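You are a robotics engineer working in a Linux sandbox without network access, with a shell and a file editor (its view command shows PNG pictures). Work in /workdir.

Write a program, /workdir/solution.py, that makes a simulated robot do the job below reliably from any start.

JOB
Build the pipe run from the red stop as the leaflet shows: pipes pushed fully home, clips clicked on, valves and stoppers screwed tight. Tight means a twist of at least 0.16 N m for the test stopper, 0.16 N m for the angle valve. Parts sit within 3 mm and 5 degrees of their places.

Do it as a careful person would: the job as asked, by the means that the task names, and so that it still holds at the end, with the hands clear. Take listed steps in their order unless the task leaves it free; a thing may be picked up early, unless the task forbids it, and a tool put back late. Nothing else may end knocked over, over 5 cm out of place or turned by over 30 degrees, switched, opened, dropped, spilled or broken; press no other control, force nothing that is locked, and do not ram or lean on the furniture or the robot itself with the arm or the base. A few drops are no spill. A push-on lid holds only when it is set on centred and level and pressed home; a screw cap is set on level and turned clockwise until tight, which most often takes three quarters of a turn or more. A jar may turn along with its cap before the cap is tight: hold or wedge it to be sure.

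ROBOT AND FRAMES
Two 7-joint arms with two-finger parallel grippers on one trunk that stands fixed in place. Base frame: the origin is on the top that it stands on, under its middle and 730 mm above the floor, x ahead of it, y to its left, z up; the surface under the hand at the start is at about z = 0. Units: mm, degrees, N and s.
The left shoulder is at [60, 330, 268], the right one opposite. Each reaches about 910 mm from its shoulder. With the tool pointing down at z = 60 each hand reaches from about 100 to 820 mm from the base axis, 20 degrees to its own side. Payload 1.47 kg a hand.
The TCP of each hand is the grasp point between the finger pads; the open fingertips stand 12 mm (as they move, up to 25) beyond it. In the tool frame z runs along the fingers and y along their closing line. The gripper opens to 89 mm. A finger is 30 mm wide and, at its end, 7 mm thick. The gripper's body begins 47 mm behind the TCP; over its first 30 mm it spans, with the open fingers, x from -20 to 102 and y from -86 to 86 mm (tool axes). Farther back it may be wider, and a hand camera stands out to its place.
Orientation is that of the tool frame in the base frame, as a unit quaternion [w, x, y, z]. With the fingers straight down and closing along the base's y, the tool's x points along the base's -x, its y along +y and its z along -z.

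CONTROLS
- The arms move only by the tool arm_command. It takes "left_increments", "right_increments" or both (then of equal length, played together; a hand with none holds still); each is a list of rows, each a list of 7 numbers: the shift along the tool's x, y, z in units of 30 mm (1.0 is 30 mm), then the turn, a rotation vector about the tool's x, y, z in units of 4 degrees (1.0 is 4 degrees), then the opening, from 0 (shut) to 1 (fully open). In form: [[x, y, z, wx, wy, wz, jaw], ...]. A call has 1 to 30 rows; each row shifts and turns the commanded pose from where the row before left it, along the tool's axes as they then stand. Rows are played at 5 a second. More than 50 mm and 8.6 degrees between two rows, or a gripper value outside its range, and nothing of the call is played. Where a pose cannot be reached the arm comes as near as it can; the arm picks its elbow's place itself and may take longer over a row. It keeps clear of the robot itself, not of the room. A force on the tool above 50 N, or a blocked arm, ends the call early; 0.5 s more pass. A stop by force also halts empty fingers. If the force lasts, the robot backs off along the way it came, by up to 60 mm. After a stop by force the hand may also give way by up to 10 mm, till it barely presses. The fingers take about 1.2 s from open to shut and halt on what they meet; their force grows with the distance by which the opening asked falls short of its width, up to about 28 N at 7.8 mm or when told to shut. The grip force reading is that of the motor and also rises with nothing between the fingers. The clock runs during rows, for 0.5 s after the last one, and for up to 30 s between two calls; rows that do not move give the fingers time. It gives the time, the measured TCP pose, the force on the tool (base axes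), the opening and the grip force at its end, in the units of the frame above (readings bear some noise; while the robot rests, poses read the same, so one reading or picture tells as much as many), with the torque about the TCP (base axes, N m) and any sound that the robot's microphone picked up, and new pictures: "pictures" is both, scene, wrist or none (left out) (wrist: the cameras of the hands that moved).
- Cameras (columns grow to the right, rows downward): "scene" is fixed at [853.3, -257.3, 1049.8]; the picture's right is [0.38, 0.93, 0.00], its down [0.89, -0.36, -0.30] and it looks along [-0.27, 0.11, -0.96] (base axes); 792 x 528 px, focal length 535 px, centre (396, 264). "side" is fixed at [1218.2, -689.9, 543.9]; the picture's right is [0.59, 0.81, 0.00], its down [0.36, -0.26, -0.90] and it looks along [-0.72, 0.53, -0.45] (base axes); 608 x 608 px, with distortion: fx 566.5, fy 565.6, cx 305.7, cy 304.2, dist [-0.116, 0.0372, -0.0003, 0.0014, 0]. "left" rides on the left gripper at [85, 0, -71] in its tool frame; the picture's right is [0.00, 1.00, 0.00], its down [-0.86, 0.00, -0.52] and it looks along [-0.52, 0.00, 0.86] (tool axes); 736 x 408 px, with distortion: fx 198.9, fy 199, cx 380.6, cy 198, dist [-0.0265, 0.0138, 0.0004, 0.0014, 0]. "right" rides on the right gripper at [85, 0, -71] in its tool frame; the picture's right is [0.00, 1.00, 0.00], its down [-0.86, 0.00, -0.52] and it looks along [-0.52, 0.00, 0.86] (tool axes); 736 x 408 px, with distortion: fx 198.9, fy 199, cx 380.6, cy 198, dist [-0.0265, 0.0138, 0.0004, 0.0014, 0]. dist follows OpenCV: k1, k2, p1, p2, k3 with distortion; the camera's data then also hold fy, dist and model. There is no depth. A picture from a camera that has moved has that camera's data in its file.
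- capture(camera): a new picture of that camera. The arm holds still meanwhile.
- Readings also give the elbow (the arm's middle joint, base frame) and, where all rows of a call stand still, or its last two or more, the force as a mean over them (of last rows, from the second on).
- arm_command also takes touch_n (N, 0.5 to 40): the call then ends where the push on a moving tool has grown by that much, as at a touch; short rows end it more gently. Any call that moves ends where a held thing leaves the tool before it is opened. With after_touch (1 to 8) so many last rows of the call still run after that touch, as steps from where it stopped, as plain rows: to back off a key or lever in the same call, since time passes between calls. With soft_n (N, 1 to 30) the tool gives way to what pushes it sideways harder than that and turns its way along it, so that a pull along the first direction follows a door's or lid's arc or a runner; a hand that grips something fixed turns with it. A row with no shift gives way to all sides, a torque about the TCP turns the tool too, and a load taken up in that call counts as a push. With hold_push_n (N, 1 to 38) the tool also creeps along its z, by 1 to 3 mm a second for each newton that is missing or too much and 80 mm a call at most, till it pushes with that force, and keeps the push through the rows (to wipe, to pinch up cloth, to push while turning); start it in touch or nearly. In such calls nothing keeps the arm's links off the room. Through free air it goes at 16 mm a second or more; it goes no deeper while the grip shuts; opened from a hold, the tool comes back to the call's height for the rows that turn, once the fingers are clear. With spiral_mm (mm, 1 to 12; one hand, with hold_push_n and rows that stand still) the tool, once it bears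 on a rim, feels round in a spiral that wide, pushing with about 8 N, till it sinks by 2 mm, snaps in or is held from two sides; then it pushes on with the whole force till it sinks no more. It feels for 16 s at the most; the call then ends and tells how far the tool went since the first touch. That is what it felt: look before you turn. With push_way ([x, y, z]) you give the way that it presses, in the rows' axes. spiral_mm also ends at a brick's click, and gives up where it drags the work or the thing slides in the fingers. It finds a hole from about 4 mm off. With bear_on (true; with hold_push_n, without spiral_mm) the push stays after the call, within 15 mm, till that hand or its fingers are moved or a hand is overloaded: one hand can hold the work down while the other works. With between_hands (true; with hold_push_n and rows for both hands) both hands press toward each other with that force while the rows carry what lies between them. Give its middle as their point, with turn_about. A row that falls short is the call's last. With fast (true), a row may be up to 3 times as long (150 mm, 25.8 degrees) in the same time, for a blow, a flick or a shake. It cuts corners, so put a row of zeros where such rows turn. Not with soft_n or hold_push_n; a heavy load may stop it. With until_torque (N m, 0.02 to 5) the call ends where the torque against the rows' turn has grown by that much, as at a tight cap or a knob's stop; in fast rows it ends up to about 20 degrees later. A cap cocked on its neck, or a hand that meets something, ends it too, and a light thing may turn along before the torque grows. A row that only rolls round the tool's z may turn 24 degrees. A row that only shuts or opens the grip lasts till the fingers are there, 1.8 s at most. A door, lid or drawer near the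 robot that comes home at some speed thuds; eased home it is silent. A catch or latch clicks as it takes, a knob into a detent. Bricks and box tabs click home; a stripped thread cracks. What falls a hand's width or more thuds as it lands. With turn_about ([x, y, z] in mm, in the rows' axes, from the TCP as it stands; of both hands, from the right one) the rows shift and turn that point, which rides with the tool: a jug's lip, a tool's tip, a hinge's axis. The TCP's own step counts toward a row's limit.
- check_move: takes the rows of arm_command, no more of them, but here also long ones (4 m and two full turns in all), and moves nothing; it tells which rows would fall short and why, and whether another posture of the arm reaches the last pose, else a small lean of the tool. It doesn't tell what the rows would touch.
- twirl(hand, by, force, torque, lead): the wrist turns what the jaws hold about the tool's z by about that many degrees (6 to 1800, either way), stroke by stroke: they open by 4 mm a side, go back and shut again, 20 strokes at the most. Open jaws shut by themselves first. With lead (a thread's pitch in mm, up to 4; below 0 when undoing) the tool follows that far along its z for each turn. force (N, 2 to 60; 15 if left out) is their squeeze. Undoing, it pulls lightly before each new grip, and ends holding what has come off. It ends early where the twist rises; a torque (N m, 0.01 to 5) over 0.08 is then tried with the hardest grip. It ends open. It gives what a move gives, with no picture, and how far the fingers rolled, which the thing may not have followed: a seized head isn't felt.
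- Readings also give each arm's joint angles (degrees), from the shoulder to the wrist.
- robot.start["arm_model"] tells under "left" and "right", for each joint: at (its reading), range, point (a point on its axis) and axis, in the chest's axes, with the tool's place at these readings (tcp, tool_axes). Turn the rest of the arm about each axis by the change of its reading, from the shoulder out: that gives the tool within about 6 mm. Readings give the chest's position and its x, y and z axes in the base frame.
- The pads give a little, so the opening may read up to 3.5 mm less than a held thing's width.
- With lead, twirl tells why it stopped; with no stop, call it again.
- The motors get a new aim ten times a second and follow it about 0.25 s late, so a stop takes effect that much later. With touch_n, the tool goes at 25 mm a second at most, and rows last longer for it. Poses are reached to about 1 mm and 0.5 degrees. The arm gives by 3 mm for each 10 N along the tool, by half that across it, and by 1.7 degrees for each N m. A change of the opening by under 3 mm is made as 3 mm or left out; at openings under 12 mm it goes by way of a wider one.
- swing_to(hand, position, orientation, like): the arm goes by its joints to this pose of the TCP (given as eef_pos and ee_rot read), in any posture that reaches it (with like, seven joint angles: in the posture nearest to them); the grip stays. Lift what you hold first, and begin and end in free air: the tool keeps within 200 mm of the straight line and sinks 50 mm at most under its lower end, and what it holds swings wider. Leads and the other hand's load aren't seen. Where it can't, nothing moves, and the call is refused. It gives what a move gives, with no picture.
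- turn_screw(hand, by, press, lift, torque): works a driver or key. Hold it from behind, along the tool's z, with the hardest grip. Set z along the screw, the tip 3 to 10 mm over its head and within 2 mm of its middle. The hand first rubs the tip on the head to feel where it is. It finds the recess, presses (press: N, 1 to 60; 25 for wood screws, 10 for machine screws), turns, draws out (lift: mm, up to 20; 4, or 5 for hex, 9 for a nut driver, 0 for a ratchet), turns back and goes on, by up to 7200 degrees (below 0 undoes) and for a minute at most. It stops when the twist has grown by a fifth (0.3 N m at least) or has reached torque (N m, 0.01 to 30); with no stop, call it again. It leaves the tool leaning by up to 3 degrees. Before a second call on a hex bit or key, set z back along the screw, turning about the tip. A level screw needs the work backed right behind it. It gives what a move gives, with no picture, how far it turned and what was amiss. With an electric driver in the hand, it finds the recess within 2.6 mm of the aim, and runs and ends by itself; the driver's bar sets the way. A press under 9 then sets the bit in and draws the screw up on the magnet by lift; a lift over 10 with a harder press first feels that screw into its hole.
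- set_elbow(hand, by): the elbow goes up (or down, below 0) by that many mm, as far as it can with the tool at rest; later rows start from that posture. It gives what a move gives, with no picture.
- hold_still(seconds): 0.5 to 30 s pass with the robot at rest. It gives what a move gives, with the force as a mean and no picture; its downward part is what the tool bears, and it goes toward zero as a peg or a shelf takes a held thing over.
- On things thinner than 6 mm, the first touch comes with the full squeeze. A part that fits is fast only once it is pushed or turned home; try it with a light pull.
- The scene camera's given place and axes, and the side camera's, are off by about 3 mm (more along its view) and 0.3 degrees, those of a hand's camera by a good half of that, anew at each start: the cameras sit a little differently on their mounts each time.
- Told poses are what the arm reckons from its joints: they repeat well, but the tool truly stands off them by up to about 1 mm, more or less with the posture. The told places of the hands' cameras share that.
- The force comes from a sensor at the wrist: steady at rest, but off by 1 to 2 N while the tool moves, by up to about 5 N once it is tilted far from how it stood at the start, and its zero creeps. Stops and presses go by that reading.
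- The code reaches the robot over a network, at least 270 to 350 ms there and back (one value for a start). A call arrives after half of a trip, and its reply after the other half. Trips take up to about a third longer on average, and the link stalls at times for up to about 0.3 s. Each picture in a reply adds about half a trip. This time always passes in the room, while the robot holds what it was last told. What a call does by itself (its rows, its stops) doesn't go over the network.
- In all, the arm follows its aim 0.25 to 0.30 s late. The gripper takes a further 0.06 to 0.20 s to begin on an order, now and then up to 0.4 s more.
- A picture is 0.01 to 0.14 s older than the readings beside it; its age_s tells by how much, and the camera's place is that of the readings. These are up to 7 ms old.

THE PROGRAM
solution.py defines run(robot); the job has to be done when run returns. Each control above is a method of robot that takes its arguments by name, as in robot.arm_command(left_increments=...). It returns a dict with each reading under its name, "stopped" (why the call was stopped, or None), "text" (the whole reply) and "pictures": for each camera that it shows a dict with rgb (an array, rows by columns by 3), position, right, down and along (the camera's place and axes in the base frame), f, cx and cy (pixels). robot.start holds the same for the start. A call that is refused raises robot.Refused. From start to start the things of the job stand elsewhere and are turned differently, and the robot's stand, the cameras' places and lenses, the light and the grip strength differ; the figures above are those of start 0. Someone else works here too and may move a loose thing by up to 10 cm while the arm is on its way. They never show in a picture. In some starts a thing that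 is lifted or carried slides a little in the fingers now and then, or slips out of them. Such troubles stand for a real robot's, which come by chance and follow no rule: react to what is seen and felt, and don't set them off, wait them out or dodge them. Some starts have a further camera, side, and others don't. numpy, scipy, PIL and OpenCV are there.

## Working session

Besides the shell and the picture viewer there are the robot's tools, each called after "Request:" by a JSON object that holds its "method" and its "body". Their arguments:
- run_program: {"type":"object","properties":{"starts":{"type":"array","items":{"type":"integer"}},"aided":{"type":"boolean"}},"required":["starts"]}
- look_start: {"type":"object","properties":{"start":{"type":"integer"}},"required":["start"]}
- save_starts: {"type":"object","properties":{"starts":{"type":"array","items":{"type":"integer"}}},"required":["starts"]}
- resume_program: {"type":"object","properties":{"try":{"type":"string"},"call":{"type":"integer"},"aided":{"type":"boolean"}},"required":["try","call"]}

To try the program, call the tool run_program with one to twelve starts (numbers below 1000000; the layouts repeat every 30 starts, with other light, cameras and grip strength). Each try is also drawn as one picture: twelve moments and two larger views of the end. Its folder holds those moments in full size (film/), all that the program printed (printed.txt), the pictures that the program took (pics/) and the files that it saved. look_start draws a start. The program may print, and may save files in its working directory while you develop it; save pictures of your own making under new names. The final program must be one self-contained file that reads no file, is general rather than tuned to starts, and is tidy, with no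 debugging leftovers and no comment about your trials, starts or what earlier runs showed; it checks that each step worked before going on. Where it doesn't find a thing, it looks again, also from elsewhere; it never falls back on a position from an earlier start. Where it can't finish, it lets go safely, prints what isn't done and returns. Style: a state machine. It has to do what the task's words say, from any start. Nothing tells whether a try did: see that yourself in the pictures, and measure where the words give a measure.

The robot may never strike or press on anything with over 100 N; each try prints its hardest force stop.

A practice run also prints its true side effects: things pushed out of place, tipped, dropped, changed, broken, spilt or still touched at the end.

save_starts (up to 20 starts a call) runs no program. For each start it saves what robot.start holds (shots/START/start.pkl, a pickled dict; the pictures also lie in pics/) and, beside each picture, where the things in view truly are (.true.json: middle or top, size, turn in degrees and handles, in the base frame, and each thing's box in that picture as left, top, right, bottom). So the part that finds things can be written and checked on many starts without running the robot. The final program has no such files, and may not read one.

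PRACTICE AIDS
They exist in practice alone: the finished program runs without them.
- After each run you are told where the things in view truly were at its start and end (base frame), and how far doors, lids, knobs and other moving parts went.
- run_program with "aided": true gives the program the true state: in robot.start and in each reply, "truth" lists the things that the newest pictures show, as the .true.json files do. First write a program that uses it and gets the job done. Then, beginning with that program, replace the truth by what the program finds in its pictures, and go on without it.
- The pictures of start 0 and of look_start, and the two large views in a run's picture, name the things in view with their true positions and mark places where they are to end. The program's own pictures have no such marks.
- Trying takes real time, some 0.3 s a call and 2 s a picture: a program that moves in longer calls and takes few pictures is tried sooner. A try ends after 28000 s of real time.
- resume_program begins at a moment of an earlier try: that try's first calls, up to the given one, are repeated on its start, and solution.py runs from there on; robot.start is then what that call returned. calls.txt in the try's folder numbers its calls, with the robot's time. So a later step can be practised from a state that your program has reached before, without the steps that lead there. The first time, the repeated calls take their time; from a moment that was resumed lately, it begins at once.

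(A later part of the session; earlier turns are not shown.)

```bash
cd /workdir; cat src/e_survey.py src/f_kinds.py src/g_world.py
```

```text
# ------------------------------------------------------------------- survey

def tint(picture, points):
    """The logarithm of the colours that show at these points."""
    return np.log(np.float32(sample(picture.rgb, picture.project(points))) + 8)


def find_bench(picture):
    """The bench's pose as the picture shows it: a greenish oblong on warm wood, with the rail on it."""
    points = grid((100, 1000), (-850, 850), 5, BOARD_TOP)
    colours, shown = tint(picture, points), sample(picture.clear, picture.project(points)) > 0.99
    warmth = colours[..., 0] - colours[..., 1]
    cold, warm = np.percentile(warmth[shown], (10, 55))
    warmth = np.float32((np.clip(warmth, cold, warm) - (cold + warm) / 2) * shown)
    finds = []
    for yaw in range(0, 180, 3):
        local = np.abs(apply(spin(Z, -yaw), grid(both(480), both(480), 5)))
        beyond = np.maximum(local[..., 0] - 400, local[..., 1] - 180)
        response = cv2.filter2D(warmth, -1, np.float32(np.sign(beyond) * (np.abs(beyond) < 40)), borderType=cv2.BORDER_CONSTANT)
        x, y, _ = points.reshape(-1, 3)[response.argmax()]
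        finds.append((response.max(), yaw, x, y))
    _, yaw, x, y = max(finds)
    poses = [refine(BOARD, shift(x, y) @ spin(Z, yaw + turn), [picture], (9, 9, 0, 0, 0, 2), reaches=(5, 4, 3, 2))
             for turn in (0, 180)]
    poses = [refine(BENCH, pose, [picture], (3, 3, 6, 0.4, 0.4, 0.5)) for pose in poses]
    return max(poses, key=lambda pose: support(RAIL, pose @ RAIL_ON_BENCH, [picture])[1] + support(BENCH, pose, [picture])[1])


def blur(image, sigma):
    return cv2.GaussianBlur(np.float32(image), (0, 0), sigma)


def grown(image, radius):
    return cv2.dilate(np.float32(image), cv2.getStructuringElement(cv2.MORPH_ELLIPSE, (2 * radius + 1,) * 2))


def shades(picture, bench, points):
    """Lightness, redness and blueness at these points of the bench's frame, against the board's own colour."""
    board = apply(bench, grid((-390, 390), (-170, 170), 10, BOARD_TOP))
    grey = np.median(tint(picture, board)[sample(picture.clear, picture.project(board)) > 0.9], axis=0)
    red, light, blue = np.moveaxis(tint(picture, apply(bench, points)) - grey, -1, 0)
    return light, red - light, blue - light


def find_leaflet(picture, bench):
    """The pose of the leaflet's lower edge in the bench's frame, or None."""
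    points = grid((-500, 500), (186, 400), 2)
    light, _, blue = shades(picture, bench, points)
    _, labels, stats, _ = cv2.connectedComponentsWithStats(np.uint8(blur((blue > -0.06) & (light > -0.2), 1.5) > 0.7))
    wide = [label for label, stat in enumerate(stats) if label and stat[cv2.CC_STAT_WIDTH] > 150]
    if not wide:
        return None
    sheet = points[np.isin(labels, wide)]
    left, right = (sheet[np.argmax(sheet @ (way, -1.5, 0))] for way in (-1, 1))
    return placed(spin(Z, bearing(right - left)), (left + right) / 2)


def find_spots(picture, bench, known):
    """The places in the bench's frame where each material shows beside the known prisms, the likeliest first."""
    picture.cover([(outline, low, high, bench @ pose) for outline, low, high, pose in known])
    points = grid((-580, 580), (-210, 300), 2, 28)
    free = sample(picture.clear, picture.project(apply(bench, points)))
    light, red, blue = shades(picture, bench, points)
    colours = dict(blue=(blue > 0.3) & (red < -0.2), brass=(blue < -0.55) & (red < 0.62),
                   copper=(red > 0.32) & (red < 0.8), white=(light > 0.3) & (red < 0.07) & (blue > 0))
    spots = {}
    for material, colour in colours.items():
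        spots[material] = peaks(points, colour * free, 55 if material == "copper" else 32)
        free = free * (1 - grown(blur(colour, 2) > (0.8 if material == "white" else 0.5), 6))
    # Chrome has no colour of its own: it shows as edges that run in more than one direction.
    slope = np.dstack(np.gradient(blur(light, 0.6)))
    slope = unit(slope) * (np.clip(np.linalg.norm(slope, axis=2) / 0.04 - 1, 0, 1) * free)[..., None]
    a, b = np.moveaxis(slope, 2, 0)
    spots["chrome"] = peaks(points, blur(a * a + b * b, 4) - np.hypot(blur(a * a - b * b, 4), blur(2 * a * b, 4)), 32)
    return spots


def peaks(points, shown, radius):
    """The middles of the part-sized patches in a map, the strongest first."""
    density, places = blur(shown, 7) - blur(shown, 20), []
    for peak in sorted(map(tuple, np.argwhere((density == grown(density, 14)) & (density > 0.04))), key=density.item)[::-1]:
        place = points[peak]
        for _ in range(3):
            place = np.average(points, (0, 1), shown * (np.linalg.norm(points - place, axis=-1) < radius))
        if place[1] > -190 and all(np.linalg.norm(place - other) > 25 for other in places):
            places.append(place)
    return places


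# ------------------------------------------------------------------- grasps

@cache
def hand_points(width, leeway):
    """Points on the hand, in the tool frame, as it shuts on a width from a leeway on each side."""
    tip, inner, outer = fingertip(width), width / 2, width / 2 + leeway
    slices = [(tip, both(15), (inner, outer + 7), 5), (tip - 6, both(15), (inner, outer + 10), 7),
              (tip - 12, both(15), (inner, outer + 13), 10), (tip - 22, both(15), (inner, outer + 13), 10),
              (tip - 36, both(18), (inner, outer + 15), 12), (tip - 50, both(19), (inner, outer + 29), 13),
              (tip - 66, both(20), (inner, outer + 43), 14), (-45, both(22), (6, 44), 15), (-47, (64, 104), (7, 21), 14),
              (-81, (-60, 106), (8, 23), 17), (-85, both(38), (30, 56), 20), (-122, (-60, 60), (10, 48), 20),
              (-175, both(50), (12, 58), 25), (-235, both(62), (15, 62), 31), (-300, both(62), (15, 62), 31)]
    half = np.vstack([grid(xs, ys, step, z).reshape(-1, 3) for z, xs, ys, step in slices])
    return np.vstack([half, half * (1, -1, 1)])


def finger_prisms(gap):
    tip, inner = fingertip(gap), gap / 2
    return [box(both(half), (side * inner, side * (inner + thick)), (tip - back, tip - front))
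            for side in both(1) for half, thick, front, back in ((15, 8, 0, 36), (18, 30, 36, 66))]


# A grasp: the tool's pose in the part's frame, the width it shuts on, and how much less surely it holds than the best.
GRASP = np.dtype([("pose", float, (4, 4)), ("width", float), ("flaw", float)])


def grasps_on(width, frames, heights, patch, bulk=None, leans=(0, 15, 30, 45, 60, 70, 90, 120, 150, 180), flaw=0.0):
    """The grasps across a width along each frame's y whose pads lie well on the patch (x, z) and keep off the bulk."""
    tip, hand = fingertip(width), hand_points(width, 6)
    patch, hand = grid(*patch, 1).reshape(-1, 3)[:, [0, 2, 1]], hand[hand[:, 2] > -50]
    grasps, flips = [], turns(Z, (0, 180))
    for height, lean, aside, depth in product(heights, leans, (0, -7, 7), (13, 9, 5.5, 2, -1.5)):
        pose = shift(z=height) @ spin(Y, lean) @ DOWN @ shift(aside, 0, depth - tip)
        touched = apply(inv(pose), patch)
        touched = touched[(np.abs(touched[:, 0]) < 13) & (touched[:, 2] < tip - 2)]
        spread = np.linalg.norm(touched.std(0)) if len(touched) > 3 else 0
        if spread > 2:
            own_flaw = flaw + 6 / spread + abs(aside) / 14 + np.linalg.norm(touched.mean(0) - Z * (tip - 9)) / 12
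            grasps += [(turned @ flip, width, own_flaw) for turned in frames @ pose
                       if bulk is None or bulk.outside(apply(turned, hand)).min() > 1.2 for flip in flips]
    return np.array(grasps, GRASP)


def end_grasps(length, frames, flaw):
    """The grasps from foot to top."""
    return grasps_on(length, frames @ shift(z=length / 2) @ spin(Y, 90) @ spin(Z, 90), [0], (both(6), both(6)), None, [0], flaw)


@dataclass(eq=False)
class Kind:
    name: str
    material: str
    shape: Shape
    plain: float        # the share of its edges that shows in a good fit
    downs: tuple        # the directions in its frame that may point down when it rests; the first is how it is fitted
    twins: tuple        # the turns about its z after which it fits as before
    grasps: np.ndarray
    screws: bool = False
    axle: np.ndarray = None     # the axis about which it is round

    def squared(self, pose):
        """A measured pose without what means nothing: the roll of a round part, and the last degrees of a tilt."""
        if self.axle is not None:
            rolls = pose @ turns(self.axle, range(0, 360, 2))
            pose = rolls[np.argmin(rolls[:, 2, :3] @ self.downs[-1])]
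        for down in self.downs:
            if np.abs(down).max() == 1 and angle_between(pose[:3, :3] @ down, -Z) < 3:
                middle = shift(*apply(pose, self.shape.middle))
                return middle @ tipped(pose[:3, :3] @ down, -Z) @ inv(middle) @ pose
        return pose

    def resting(self, pose):
        """The pose that is turned like this one and touches a level top at the origin."""
        turned = placed(pose, 0)
        return placed(turned, -np.r_[apply(turned, self.shape.middle)[:2], apply(turned, self.shape.points)[:, 2].min()])


def lying(rolls, pitch):
    return [apply(spin(Z, roll) @ spin(Y, pitch), X) for roll in rolls]


NOZZLE = Shape(rod(6.5, 0, 24, shift(z=32) @ spin(Y, 90)))
ROUND, LENGTHWISE, CROSSWISE = turns(Z, range(0, 360, 15)), turns(Z, (0, 180)), turns(Z, (90, 270))
RING, KNOB = ((0, 0), (33, 46)), ((0, 0), (46, 59))
ELBOW = Kind("elbow", "brass", ELBOW_SHAPE, 0.5, (-Z, *lying((90, 270), -12), *lying([180], -7), X, Z), (0,),
             np.r_[grasps_on(26.7, ROUND, [40], RING, Shape(*ELBOW_SHAPE.prisms[2:])), end_grasps(46, ROUND, 3),
                   grasps_on(43.4, LENGTHWISE, [2], (both(17), (0, 3)), flaw=4)])
TEE = Kind("tee", "brass", TEE_SHAPE, 0.5, (-Z, *lying((90, 270), -12), X, Z), (0, 180),
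           np.r_[grasps_on(26.7, ROUND, [40], RING, Shape(*TEE_SHAPE.prisms[2:])), end_grasps(46, ROUND, 3),
                 grasps_on(59.8, CROSSWISE, [20], (both(9), (11, 29)), flaw=4)])
PIPE = Kind("pipe", "copper", PIPE_SHAPE, 0.5, (-Z,), (0, 180),
            grasps_on(15, LENGTHWISE, [0], (both(47), (0, 0)), leans=(0, 15, 30, 45)), axle=X)
CLIP = Kind("clip", "white", CLIP_SHAPE, 0.7, (-Z, X, -X, Y, Z), (0, 180),
            np.r_[grasps_on(43, LENGTHWISE, (14, 28), (both(7), (0, 36))), end_grasps(36, LENGTHWISE, 2),
                  grasps_on(15.5, CROSSWISE, [30], (both(21), (28, 36)))])
VALVE = Kind("valve", "chrome", VALVE_SHAPE, 0.33, (-Z, *lying((180, 124, 236, 67, 293), 3)), range(0, 360, 30),
             np.r_[grasps_on(29.7, ROUND, [53], KNOB, NOZZLE, [0]), end_grasps(62, ROUND, 2),
                   grasps_on(29.7, turns(Z, range(0, 360, 8)), (53, 56), KNOB, NOZZLE, (30, 45, 60, 70, 90)),
                   grasps_on(27, ROUND, [14], ((0, 0), (10, 18)), NOZZLE, [90], 3)], screws=True)
STOPPER = Kind("stopper", "blue", STOPPER_SHAPE, 0.5, (-Z, Z, *lying([0], -1)), range(0, 360, 30),
               np.r_[grasps_on(27.8, ROUND, (14, 24, 35), ((0, 0), (12, 42))), end_grasps(44, ROUND, 2)],
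               screws=True, axle=Z)
KINDS = ELBOW, TEE, PIPE, CLIP, VALVE, STOPPER


# -------------------------------------------------------------------- world

class Terrain:
    """The height of what stands on the table, seen from above, as it is and widened by some margins."""

    CORNER, SIZE, MARGINS = np.array([100, -800]), (800, 1600), (2, 4, 8)

    def __init__(self, prisms):
        heights = np.zeros(self.SIZE, np.float32)
        for prism in prisms:
            low, high = self.cells(corners(prism).min(0) - 1), self.cells(corners(prism).max(0) + 2)
            window = heights[low[0]:high[0], low[1]:high[1]]
            cells = np.argwhere(window > -1) + low + self.CORNER
            tops = Shape(prism).exit(np.c_[cells, np.zeros(len(cells))], Z[None]) if len(cells) else window
            np.maximum(window, tops.reshape(window.shape), out=window)
        self.heights = {0: heights, **{margin: grown(heights, margin) for margin in self.MARGINS}}

    def cells(self, points):
        return tuple(np.clip(np.int32(points[..., k] - self.CORNER[k] + 0.5), 0, self.SIZE[k] - 1) for k in (0, 1))

    def above(self, points, margin=0):
        """How far the lowest of the points stays above the terrain."""
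        return np.min(points[..., 2] - self.heights[margin][self.cells(points)], axis=-1)

    def room(self, points):
        """How many of the margins the points keep."""
        return sum(self.above(points, margin) > 1 for margin in self.MARGINS)


def spread(count):
    """Directions spread evenly over the sphere."""
    height, angle = 1 - (2 * np.arange(count) + 1) / count, 2.4 * np.arange(count)
    return np.c_[np.sqrt(1 - height ** 2) * np.cos(angle), np.sqrt(1 - height ** 2) * np.sin(angle), height]


@dataclass(eq=False)
class Part:
    """A part, known at first by its material and place alone, and by its kind and pose after a close look."""
    material: str
    place: np.ndarray
    doubt: int = 0          # 1 for a faint spot, 2 where a close look found nothing
    kind: Kind = None
    pose: np.ndarray = None
    fresh: bool = False     # whether the pose was seen since the last upset
    fitted: bool = False

    def put(self, pose):
        self.pose, self.place = pose, apply(pose, self.kind.shape.middle)

    def distance(self, place):
        return np.linalg.norm((self.place - place)[:2])

    def covers(self, place):
        """Whether a spot at this place may be this very part."""
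        points = apply(self.pose, self.kind.shape.points) if self.kind is PIPE else self.place[None]
        return np.linalg.norm((points - place)[:, :2], axis=1).min() < (15 if self.kind is PIPE else 25)

    def prisms(self):
        if self.kind:
            return self.kind.shape.at(self.pose)
        return [rod(32, 0, 58 if self.material == "brass" else 44, shift(*self.place[:2]), 12)]


class World:
    """What is known of the bench, the rail and the parts."""

    def __init__(self):
        self.bench = self.rail = self.leaflet = None
        self.parts = []

    def loose(self):
        return [part for part in self.parts if not part.fitted and not part.doubt]

    def footing(self, part):
        """How far a part's middle is behind the board's front edge."""
        return apply(inv(self.bench), part.place)[1] + 180

    def terrain(self, without=None):
        prisms = BENCH.at(self.bench) + RAIL.at(self.rail) + RAIL_BED.at(self.rail)
        prisms += [] if self.leaflet is None else LEAFLET.at(self.bench @ self.leaflet)
        return Terrain(prisms + [prism for part in self.parts if part is not without and not part.doubt
                                 for prism in part.prisms()])

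    def spots(self, picture, seen):
        """Where each material shows in a picture that shows the bench at the pose seen."""
        known = [*BENCH.prisms[1:], *RAIL.at(RAIL_ON_BENCH), *([] if self.leaflet is None else LEAFLET.at(self.leaflet))]
        known += [prism for part in self.parts if part.fitted for prism in part.kind.shape.at(inv(self.bench) @ part.pose)]
        return {material: [apply(self.bench, place) for place in places]
                for material, places in find_spots(picture, seen, known).items()}

    def add_spots(self, spots, wanted):
        """Takes in the spots that are new; of each material, as many as are wanted count as likely."""
        for material, places in spots.items():
            same = [part for part in self.parts if part.material == material and not part.fitted]
            places = [place for place in places if all(part.distance(place) > 10 for part in same if part.doubt == 2)]
            self.parts += [Part(material, place, int(rank >= wanted.count(material))) for rank, place in enumerate(places[:8])
                           if not any(part.covers(place) for part in same if part.doubt < 2)]

    def align(self, pictures, place, spans=(0,)):
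        """Corrects the bench and the rail from pictures taken near a place, trying starts as far off as the spans."""
        about, on_bench = placed(self.bench, place), inv(self.bench) @ self.rail
        starts = [self.bench @ shift(x, y) for x, y in product(spans, spans)]
        self.bench = locate(BENCH, starts, pictures, (2, 2, 0.4 * len(spans), 0.03, 0.03, 0.15), about)
        self.rail = self.bench @ on_bench
        if np.all(np.abs(apply(inv(self.rail), place)[:2]) < (240, 60)):
            starts = [self.rail @ shift(x) for x in (0, -1.5, 1.5, -3, 3)]
            self.rail = locate(RAIL, starts, pictures, (1, 1, 0.2, 0.02, 0.02, 0.1), about)

    def recognise(self, part, pictures, thorough=True):
        """Finds the kind and pose of a part in close pictures. Tells whether they show it."""
        ground, finds = Terrain(BOARD.at(self.bench)), []

        def weigh(kind, pose):
            pose = refine(kind.shape, pose, pictures)
            share, evidence = support(kind.shape, pose, pictures)
            sunk = max(0, -ground.above(apply(pose, kind.shape.points)) - 2.5)
            finds.append((evidence - 25 * sunk, share / kind.plain, kind, pose))

        if part.kind:
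            weigh(part.kind, part.pose)
        for tumbled in (False, True)[:1 + thorough]:
            for kind in (kind for kind in KINDS if kind.material == part.material):
                rests = [tipped(down, -Z) for down in (spread(70) if tumbled else kind.downs)]
                rotations = every(turns(Z, range(0, 360, 20 if tumbled else 15)), rests)
                for pose in search(kind.shape, rotations, part.place, pictures, *((24, 4) if tumbled else (6, 2))):
                    weigh(kind, refine(kind.shape, pose, pictures, reaches=(7, 5, 4)) if tumbled else pose)
            evidence, plain, kind, pose = max(finds, key=lambda find: find[0])
            if plain > 0.87:
                break
        note('  recognise', part.material, kind.name, 'plain %.2f ev %.0f' % (plain, evidence), 'tumbled' * tumbled, versus(kind, pose))  #DEV
        if plain < (0.65 if thorough else 0.8) or evidence < 40:
            return False
        part.kind, part.doubt, part.fresh = kind, 0, True
        part.put(kind.squared(pose))
        twice = [other for other in self.parts if other.distance(part.place) < 15
                 or other.material == part.material and not other.kind and part.covers(other.place)]
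        self.parts = [other for other in self.parts if other is part or other.fitted or other not in twice]
        for picture in pictures:
            picture.cover(part.prisms())
        return True
```

```bash
cd /workdir; cat src/h_planner.py src/c_models.py; ls runs | tail -14; grep -c leant runs/040*/trace.txt
```

```text
# ----------------------------------------------------------------- planning

def strain(terrain, arm, tools, widths):
    """How awkward it is to hold the tool so, infinite where it can't be done, and the leeway for the fingers."""
    costs, leeways = np.full(len(tools), np.inf), np.full(len(tools), 3.0)
    lean, ease = angle_between(tools[:, :3, 2], -Z), np.zeros(len(tools))
    upright = (lean < 73) & (np.abs(tools[:, 2, 1]) < 0.18)
    ease[upright] = arm.ease(tools[upright])
    for width, (leeway, extra) in product(np.unique(widths), ((6, 0), (3, 2))):
        left = np.flatnonzero((widths == width) & (ease > 0) & np.isinf(costs))
        for some in np.array_split(left, len(left) // 300 + 1):
            room = terrain.room(apply(tools[some], hand_points(width, leeway)))
            costs[some], leeways[some] = extra + np.array([np.inf, 2, 0.7, 0])[np.int32(room)], leeway
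    close = np.isfinite(costs) & (ease < BERTH)
    if close.any():
        costs[close] += 0.9 * np.maximum(BERTH - arm.reach(arm.posture(tools[close]))[1], 0)
    return costs + 3 * np.exp(-np.maximum(ease, 0) / 8) + (lean / 55) ** 2 + 5 * np.abs(tools[:, 2, 1]), leeways


@dataclass
class Hop:
    """One carry: an arm takes the part with a grasp and sets it down, at its goal or to take it afresh."""
    cost: float
    arm: Arm
    grasp: np.void
    target: np.ndarray
    final: bool


class Planner:
    """Finds the carries that bring a part from how it lies to its goal."""

    HOP_COST = 5

    def __init__(self, arms, terrain, bench, kind, goal, entry, luck):
        self.arms, self.terrain, self.kind, self.goal, self.entry, self.luck = arms, terrain, kind, goal, entry, luck
        yaws, self.outline = turns(Z, range(0, 360, 20)), kind.shape.points[::5]
        self.spots = every([bench @ shift(*spot) for spot in grid(both(350), (-130, 140), 45, BOARD_TOP).reshape(-1, 3)], yaws)
        self.stages = [self.free_places(tipped(down, -Z)) for down in kind.downs]
        if kind.screws:
            holes = every(bench @ BLOCKS @ shift(z=BLOCK_TOP - THREAD), yaws)
            self.stages[0] = holes[terrain.above(apply(holes, self.outline[self.outline[:, 2] > THREAD]), 4) > -1]

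    def free_places(self, pose):
        """The poses on open board that are tilted like this one."""
        poses = self.spots @ self.kind.resting(pose)
        return poses[self.terrain.above(apply(poses, self.outline), 8) > -1]

    def best(self, arm, grasps, costs, targets, offsets=((0, 0, 0),)):
        """For each target, the cheapest of the grasps with which the arm can put the part there."""
        if not len(grasps):
            return []
        tools, widths = every(targets, grasps["pose"]), np.tile(grasps["width"], len(targets))
        worst = np.max([strain(self.terrain, arm, shift(*offset) @ tools, widths)[0] for offset in offsets], axis=0)
        totals = worst.reshape(len(targets), -1) + costs + self.luck(len(costs)) + self.luck((len(targets), 1))
        return [(total.min(), grasps[total.argmin()], target) for total, target in zip(totals, targets)
                if np.isfinite(total.min())]

    def holds(self, pose):
        """For each arm, the grasps by which it can take the part as it lies, with their costs."""
        grasps = self.kind.grasps
        for arm in self.arms:
            costs = strain(self.terrain, arm, pose @ grasps["pose"], grasps["width"])[0] + grasps["flaw"]
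            yield arm, grasps[np.isfinite(costs)], costs[np.isfinite(costs)]

    def handicap(self, arm, tools):
        """What it costs to drive the part home with the tool at these poses in the goal's frame."""
        if self.kind.screws:
            axial = (angle_between(tools[:, :3, 2], -Z) < 3) & (np.hypot(*tools[:, :2, 3].T) < 2)
            return np.where(axial, np.abs(tools[:, 0, 1]), np.inf)
        if self.kind is PIPE:       # the other hand needs room to hold the fitting down
            overhang = -apply(tools, hand_points(15, 0))[..., 0].min(1)
            return np.where((overhang < 63) & (arm.side * self.entry[1] > 0), overhang / 20, np.inf)
        return 4 * np.abs(tools[:, 1, 1]) * (self.kind is not CLIP)     # a push across the pads would pivot a fitting

    def finishes(self, arm, grasps, costs):
        hops = []
        for twin in turns(Z, self.kind.twins) if len(grasps) else ():
            totals = costs + self.handicap(arm, twin @ grasps["pose"])
            few = np.argsort(totals)[:min(300, np.isfinite(totals).sum())]
            hops += [Hop(cost, arm, grasp, target, True) for cost, grasp, target
                     in self.best(arm, grasps[few], totals[few], [self.goal @ twin], (0 * X, self.entry))]
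        return hops

    def stopovers(self, arm, grasps, costs, pose, stages):
        if not len(stages):
            return []
        tools = stages[0] @ grasps["pose"]
        usable = np.flatnonzero((tools[:, 2, 2] < -0.3) & (np.abs(tools[:, 2, 1]) < 0.18))
        usable = usable[apply(tools[usable], hand_points(30, 3)[::3])[..., 2].min(1) > BOARD_TOP]
        few = usable[np.argsort(costs[usable] + 3 * tools[usable, 2, 2])[:max(10, 4000 // len(stages))]]
        return [Hop(cost + (np.linalg.norm((target - pose)[:2, 3]) + 1.5 * np.linalg.norm((target - self.goal)[:2, 3])) / 250,
                    arm, grasp, target, False)
                for cost, grasp, target in self.best(arm, grasps[few], costs[few], stages)]

    def route(self, holds, pose, stops):
        """The first carry of the cheapest way with so many stops, bearing the cost of all; None if there is none."""
        if stops == 0:
            hops = [hop for hold in holds for hop in self.finishes(*hold)]
        else:
            tries = [hop for hold, stages in product(holds, self.stages[:1] if stops == 1 else self.stages[1:])
                     for hop in self.stopovers(*hold, pose, stages)]
            tries.sort(key=lambda hop: hop.cost)
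            hops = []
            for hop in tries[:4] + tries[4::len(tries) // 16 + 1]:
                onward = self.route(list(self.holds(hop.target)), hop.target, stops - 1)
                if onward:
                    hops.append(replace(hop, cost=hop.cost + self.HOP_COST + onward.cost))
                if len(hops) == 4:
                    break
        return min(hops, key=lambda hop: hop.cost, default=None)

    def aside(self, pose, away):
        """The easiest carry to any free place that is well away from a point; the part may stay tilted as it is."""
        far = [poses[np.linalg.norm((poses[:, :3, 3] - away)[:, :2], axis=1) > 110]
               for poses in (*self.stages, self.free_places(pose))]
        hops = [hop for hold, stages in product(self.holds(pose), far) for hop in self.stopovers(*hold, pose, stages)]
        return min(hops, key=lambda hop: hop.cost, default=None)

    def plan(self, pose):
        """The next carry for a part that lies at a pose."""
        holds, hops = list(self.holds(pose)), []
        for stops in range(3):
            hops += filter(None, [self.route(holds, pose, stops)])
            if hops and min(hop.cost for hop in hops) < 9 * (stops + 1) + 3:
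                break
        return min(hops, key=lambda hop: hop.cost, default=None)


# -------------------------------------------------------- the things of the job
# The bench's and the rail's frames lie on the table, x along the run, away from the red stop.
# A part's frame lies at its foot, z up as it is to be fitted; a pipe's lies in its middle.

BOARD_TOP, RAIL_FLOOR, PIPE_HEIGHT, BLOCK_TOP = 12, 16, 36, 25
RING_TOP, THREAD = 46, 10        # the height of a fitting, and the length that screws into it
CLIP_TOP = 37
RAIL_ON_BENCH = shift(0, 70)
BLOCKS = [shift(x, -100) for x in (-300, -220, 220, 300)]
STATIONS = -190.3, -70.7, 48.9, 168.5    # where the fittings stand along the rail
SEATS = -130, -10, 110           # where the pipes' middles and the clips sit

BOARD = Shape(box(both(400), both(180), (0, BOARD_TOP)))
BLOCK = Shape(box(both(17), both(17), (BOARD_TOP, BLOCK_TOP)), bore(8.8, BLOCK_TOP))
CHOCKS = Shape(*[box((e * 188, e * 218), (70 + f * 28, 70 + f * 39.5), (BOARD_TOP, 18.5)) for e in both(1) for f in both(1)],
               *[box((e * 223.5, e * 235), (55, 85), (BOARD_TOP, 18.5)) for e in both(1)])
CRADLES = Shape(*[box((x + e - 4, x + e + 4), (-25 + f * 8, -25 + f * 12.4), (BOARD_TOP, 27.5))
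                  for x in (-135, 0, 135) for e in both(34.4) for f in both(1)])
BENCH = Shape(*BOARD.prisms, *CHOCKS.prisms, *CRADLES.prisms, *[prism for at in BLOCKS for prism in BLOCK.at(at)])
RAIL = Shape(box((-222, -208.1), both(26.8), (BOARD_TOP, 34)),
             *[box((-221, 222.4), (f * 23.9, f * 25.8), (24, 24.4)) for f in both(1)],
             *[box((x + e * 9.2, x + e * 11.4), both(22), (RAIL_FLOOR, 22)) for x in SEATS for e in both(1)],
             *[box((x - 3.9, x + 3.9), both(7.2), (RAIL_FLOOR, 28.7)) for x in SEATS], creases=False)
RAIL_BED = Shape(box(both(222), both(26.8), (BOARD_TOP, RAIL_FLOOR)))
LEAFLET = Shape((np.array([(-6.0, 0), (200, 0), (200, 275), (125, 275)]), -216, 216, spin(Y, 90) @ spin(Z, 90)))
LEAFLET_TOP = shift(0, 140, 265)


def fitting_shape(*ends):
    sockets = [shift(z=20) @ spin(Y, 90 * end) for end in ends]
    return Shape(rod(13.35, 32.5, 46), bore(10, 46), box(both(17.8), both(21.7), (0, 3.6)),
                 box(both(11.25), both(11.25), (2, 32.5)), *[bore(1.9, 3.6, shift(y=y)) for y in both(17)],
                 *[rod(11.25, 0, 29.9, socket) for socket in sockets])


TEE_SHAPE, ELBOW_SHAPE = fitting_shape(-1, 1), fitting_shape(1)
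PIPE_SHAPE = Shape(rod(7.5, -47.5, 47.5, spin(Y, 90)))
CLIP_SHAPE = Shape(box(both(7.6), both(21.5), (28, 35.9)), *[box(both(7.6), (f * 8.5, f * 21.5), (0, 29)) for f in both(1)])
VALVE_SHAPE = Shape(rod(14.85, 46, 59), rod(11.8, 58, 61.9), bore(6, 61.9), rod(11.3, 17, 47), rod(14.5, 10.1, 18.2, sides=6),
                    rod(7.6, 0, 11), rod(4.8, 0, 22.1, shift(z=32) @ spin(Y, 90)))
STOPPER_SHAPE = Shape(rod(13.8, 14, 42.1), rod(11.4, 41, 43.9), rod(14.3, 10, 14.8), rod(7.5, 0, 11))
039_start115
039_start117
040_start104
040_start110
040_start114
040_start118
040_start119
040_start121
040_start124
040_start125
040_start126
040_start127
040_start128
040_start129
runs/040_start104/trace.txt:0
runs/040_start110/trace.txt:0
runs/040_start114/trace.txt:0
runs/040_start118/trace.txt:0
runs/040_start119/trace.txt:0
runs/040_start121/trace.txt:0
runs/040_start124/trace.txt:0
runs/040_start125/trace.txt:0
runs/040_start126/trace.txt:0
runs/040_start127/trace.txt:0
runs/040_start128/trace.txt:0
runs/040_start129/trace.txt:0
```

```bash
cd /workdir; sed -n 1,75p runs/040_start124/log.txt | cut -c1-220; head -c 1500 runs/040_start124/trace.txt
```

```text
SURVEY elbow 1 @0/0
  bench [535.7 -20.6  -0. ] [-0.04  0.02 89.85] rail [465.4 -20.5   0. ] [-0.04  0.02 89.9 ] (np.float64(0.7562519546249759), np.float64(3971.463604685505))
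  parts bl(537 -237) bl(649 311) br(514 -411) br(486 390) br(379 -259) br(400 -14) co(561 -157) co(561 -21) co(562 113) wh(699 20) wh(598 343) wh(680 113) ch(707 -133) ch(672 244) ch?(452 375)
SECURE elbow 1 @29/44
  recognise chrome valve plain 1.03 ev 341  #6 at [ 709. -122.   24.] err [ 0.6 -0.9  0.2] tilt 86/86
  recognise white clip plain 0.91 ev 784  #9 at [699.  23.  20.] err [ 0.3  1.5 -0.1] tilt 90/90
  recognise white clip plain 0.82 ev 481  #9 at [680. 115.  20.] err [0.3 0.8 0.1] tilt 90/90
FIND elbow 1 @71/90
  recognise brass tee plain 1.06 ev 1020  #12 at [ 514. -411.   35.] err [-0.1 -0.2  0.3] tilt 0/0
FIND elbow 1 @92/111
  recognise brass elbow plain 1.10 ev 1018  #15 at [ 385. -258.   36.] err [-0.   0.6  0.8] tilt 0/0
  recognise blue stopper plain 1.05 ev 452  #18 at [ 536. -235.   27.] err [ 0.1 -0.2  0.8] tilt 91/92
  recognise copper pipe plain 1.08 ev 436  #18 at [ 561. -156.   27.] err [ 0.5 -0.6 -0. ] tilt 14/4
PLAN elbow 1 @123/142
  hop elbow left cost 2.7 final True width 27 lean 0 -> 0 [ 0.  0. 60.] to [ 465. -211.   16.]
PICK elbow 1 @123/142
  hover plain 0.92 [ 0.5 -0.4 -0.1] leeway 6.0 #19 at [ 385. -259.   36.] err [0.5 0.2 0.7] tilt 0/0
  gap 26.9 [ 0.3 -0.6  0. ] 27.7
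CARRY elbow 1 @148/162
  in hand firm plain 0.78 ev 120 [-0.2  0.2  0.1] [-0.3 -0.5  0. ] #20 at [ 464. -193.   93.] err [0.9 1.1 0.6] tilt 1/0
  in hand slid plain 0.80 ev 126 [-0.3  0.3  0.4] [-0.4 -0.8 -0. ] #20 at [ 464. -193.   92.] err [0.7 1.  0.3] tilt 1/0
  target moved [ 1.2  1.8 -0.7]
SET_DOWN elbow 1 @155/172
  landed 1.0 [-0.2  0.3  2.2] [ 0.1 -0.7]
DRIVE elbow 1 @165/182
  pushed to [0.4 0.1 0.2] [-0.1  0.7  1.3] (0, 0)
  relaxed [0.4 0.1 0.2] [-0.1  0.7  1.3] [ 0.1 -0.5 -0.4]
VERIFY elbow 1 @181/200
  verify plain 0.80 [1.2 0.6 0.1] [ 0.4 -0.1  0. ] #23 at [ 465. -202.   39.] err [ 0.2  1.1 -0.5] tilt 0/0
FIND pipe 1 @192/212
  recognise copper pipe plain 1.08 ev 453  #26 at [ 560. -155.   27.] err [ 0.4 -0.5 -0.1] tilt 10/4
PLAN pipe 1 @214/231
  hop pipe left cost 4.1 final True width 15 lean 15 -> 15 [13.  0. 21.] to [ 465. -148.   36.]
PICK pipe 1 @214/232
  hover plain 0.54 [-1.1  1.4 -0. ] leeway 6.0 #27 at [ 559. -154.   27.] err [-0.7  1.  -0.2] tilt 0/4
  gap 14.9 [0.8 0.  0. ] 28.2
CARRY pipe 1 @240/252
  in hand firm plain 0.62 ev 32 [0.1 0.  0.2] [-0.1  0.5 -0.7] #28 at [ 465. -127.   78.] err [0.6 1.3 0.4] tilt 1/4
  in hand slid plain 0.66 ev 36 [-0.3  0.   1.3] [-0.1  0.8 -0.8] #28 at [ 465. -127.   77.] err [ 0.6  0.7 -0.6] tilt 1/4
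  target moved [-0.3 -0.  -1.4]
SET_DOWN pipe 1 @245/260
  landed 0.4 [ 0.5 -0.6  2.8] [ 0.6 -0.7]
DRIVE pipe 1 @263/284
  holding [ 465.4 -220.1   82.1] [-1.5  1.1 30.6]
  pushed to [-6.9 -0.8 -1. ] [-0.2 24.1  0.7] (0, 0)
  relaxed [-6.8 -1.1 -2.1] [ 1.3  2.3 -2.3] [-1.9 -1.8 30.8]
VERIFY pipe 1 @374/503
  measure elbow [-190.     0.9   16.4] #31 at [ 465. -204.   39.] err [ 0.3  0.8 -0.5] tilt 0/0
  verify plain 1.28 [ 3.4 -0.1  3.1] [ 1.2 -3.9 -1.1] #31 at [ 466. -147.   38.] err [ 1.2  1.2 -0.7] tilt 4/4
DRIVE pipe 1 @385/515
SETBACK the fingertips did not land where they should @401/527
RECOVER pipe 1 @401/527
SURVEY pipe 1 @412/536
  parts bl(536 -235) br(513 -411) co(466 -146) wh(699 22) wh(680 114) ch(708 -121) bl(646 313) br(483 392) br(400 -13) co(561 -19) co(561 114) wh(595 346) ch(668 245) ch?(449 377) ch?(718 -400)
SECURE pipe 1 @412/538
FIND pipe 1 @412/538
  recognise copper pipe plain 1.23 ev 451  #34 at [ 465. -148.   39.] err [ 0.5 -0.1  0.4] tilt 30/4
PLAN pipe 1 @427/552
DRIVE pipe 1 @427/552
SETBACK the fingertips did not land where they should @441/563
RECOVER pipe 1 @441/563
SURVEY pipe 1 @450/569
  parts bl(536 -235) br(513 -411) co(465 -148) wh(699 22) wh(680 114) ch(708 -121) bl(648 311) br(485 390) br(400 -15) co(561 -21) co(561 112) wh(597 343) ch(669 241) ch?(450 374) ch?(715 -405)
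SECURE pipe 1 @450/571
FIND pipe 1 @450/571
  recognise copper pipe plain 1.35 ev 514  #37 at [ 466. -148.   40.] err [ 0.6 -0.2  0.8] tilt 10/4
PLAN pipe 1 @464/584
DRIVE pipe 1 @464/584
SETBACK the fingertips did not land where they should @478/594
RECOVER pipe 1 @478/594
SURVEY pipe 1 @488/602
  parts bl(536 -235) br(513 -411) co(465 -148) wh(699 22) wh(680 114) ch(708 -121) bl(648 310) br(485 390) br(401 -15) co(561 -21) co(561 112) wh(597 343) ch(669 242) ch?(451 374) ch?(717 -403)
SECURE pipe 1 @488/604
FIND pipe 1 @488/604
  recognise copper pipe plain 1.36 ev 523  #40 at [ 466. -148.   40.] err [ 0.7 -0.3  0.8] tilt 4/4
2.2 l swing 0  [488.3 449.3 319.4] F [0.1 0.  0. ] M [0.02 0.02 0.  ] gap 88.8 J [ 74 -44 -66 110 -38  86 -91] 
4.3 l swing 0  [403.7 510.5 346.5] F [ 0.1  0.  -0.1] M [-0.01  0.02 -0.01] gap 88.8 J [ 39 -38 -49 118 -27  85 -36] 
6.5 l swing 0  [329.8 539.9 330.3] F [ 0.2 -0.2  0.1] M [0.04 0.03 0.  ] gap 88.8 J [  4 -33 -31 125 -16  84  19] 
7.8 l arm_c 2  [329.9 540.  330.3] F [ 0.3 -0.4 -0.1] M [0.07 0.04 0.  ] gap 88.8 J [  4 -33 -31 125 -16  84  19] 
10.5 r swing 0  [ 417.2 -341.1  325.3] F [ 0.1  0.6 -0.2] M [-0.1   0.02  0.  ] gap 88.8 J [ 26 -26 -22 124 -10  80 -62] 
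13.2 r swing 0  [ 329.8 -540.3  329.5] F [ 0.   0.3 -0.3] M [-0.04 -0.01  0.01] gap 88.8 J [  5 -33 -32 125 -17  84  19] 
14.5 r arm_c 2  [ 330.2 -539.9  329.5] F [ 0.   0.3 -0.4] M [-0.05 -0.01  0.01] gap 88.8 J [  5 -33 -32 125 -17  84  19] 
18.3 r swing 0  [ 420.7 -414.9  209.8] F [0.  0.  0.1] M [-0.05 -0.02  0.  ] gap 88.8 J [ 19 -21 -30 139 -12  60   7] 
20.0 r swing 0  [ 409.8 -294.2   88.1] F [ 0.  -0.1  0. ] M [-0.04 -0.01  0.  ] gap 88.8 J [ 30  -9 -25 152  -6  36  -7] 
21.3 r arm_c 2  [ 410.  -294.5   88.3] F [0. 0. 0.] M [-0.05  0.    0.  ] gap 88.8 J [ 30  -9 -25 152  -6  36  -7] 
23.1 r swing 0  [ 437.2 -212.    87.8] F [-0.1  0.   0.1] M [-0.05 -0.04  0.  ] gap 88.8 J [ 36   0 -19 143   0  37   0] 
24.5 r arm_c 2  [ 436.9 -212.5   88.1] F [-0.1 -0.3  0.3] M [-0.01 -0.03  0.  ] gap 88.8 J [ 36   0 -19 143   0  37   0] 
27.4 r swing 0  [ 369.3 -159.8   88.3] F [ 0.1  0.2 -0.4] M [-0.03  0.   
```

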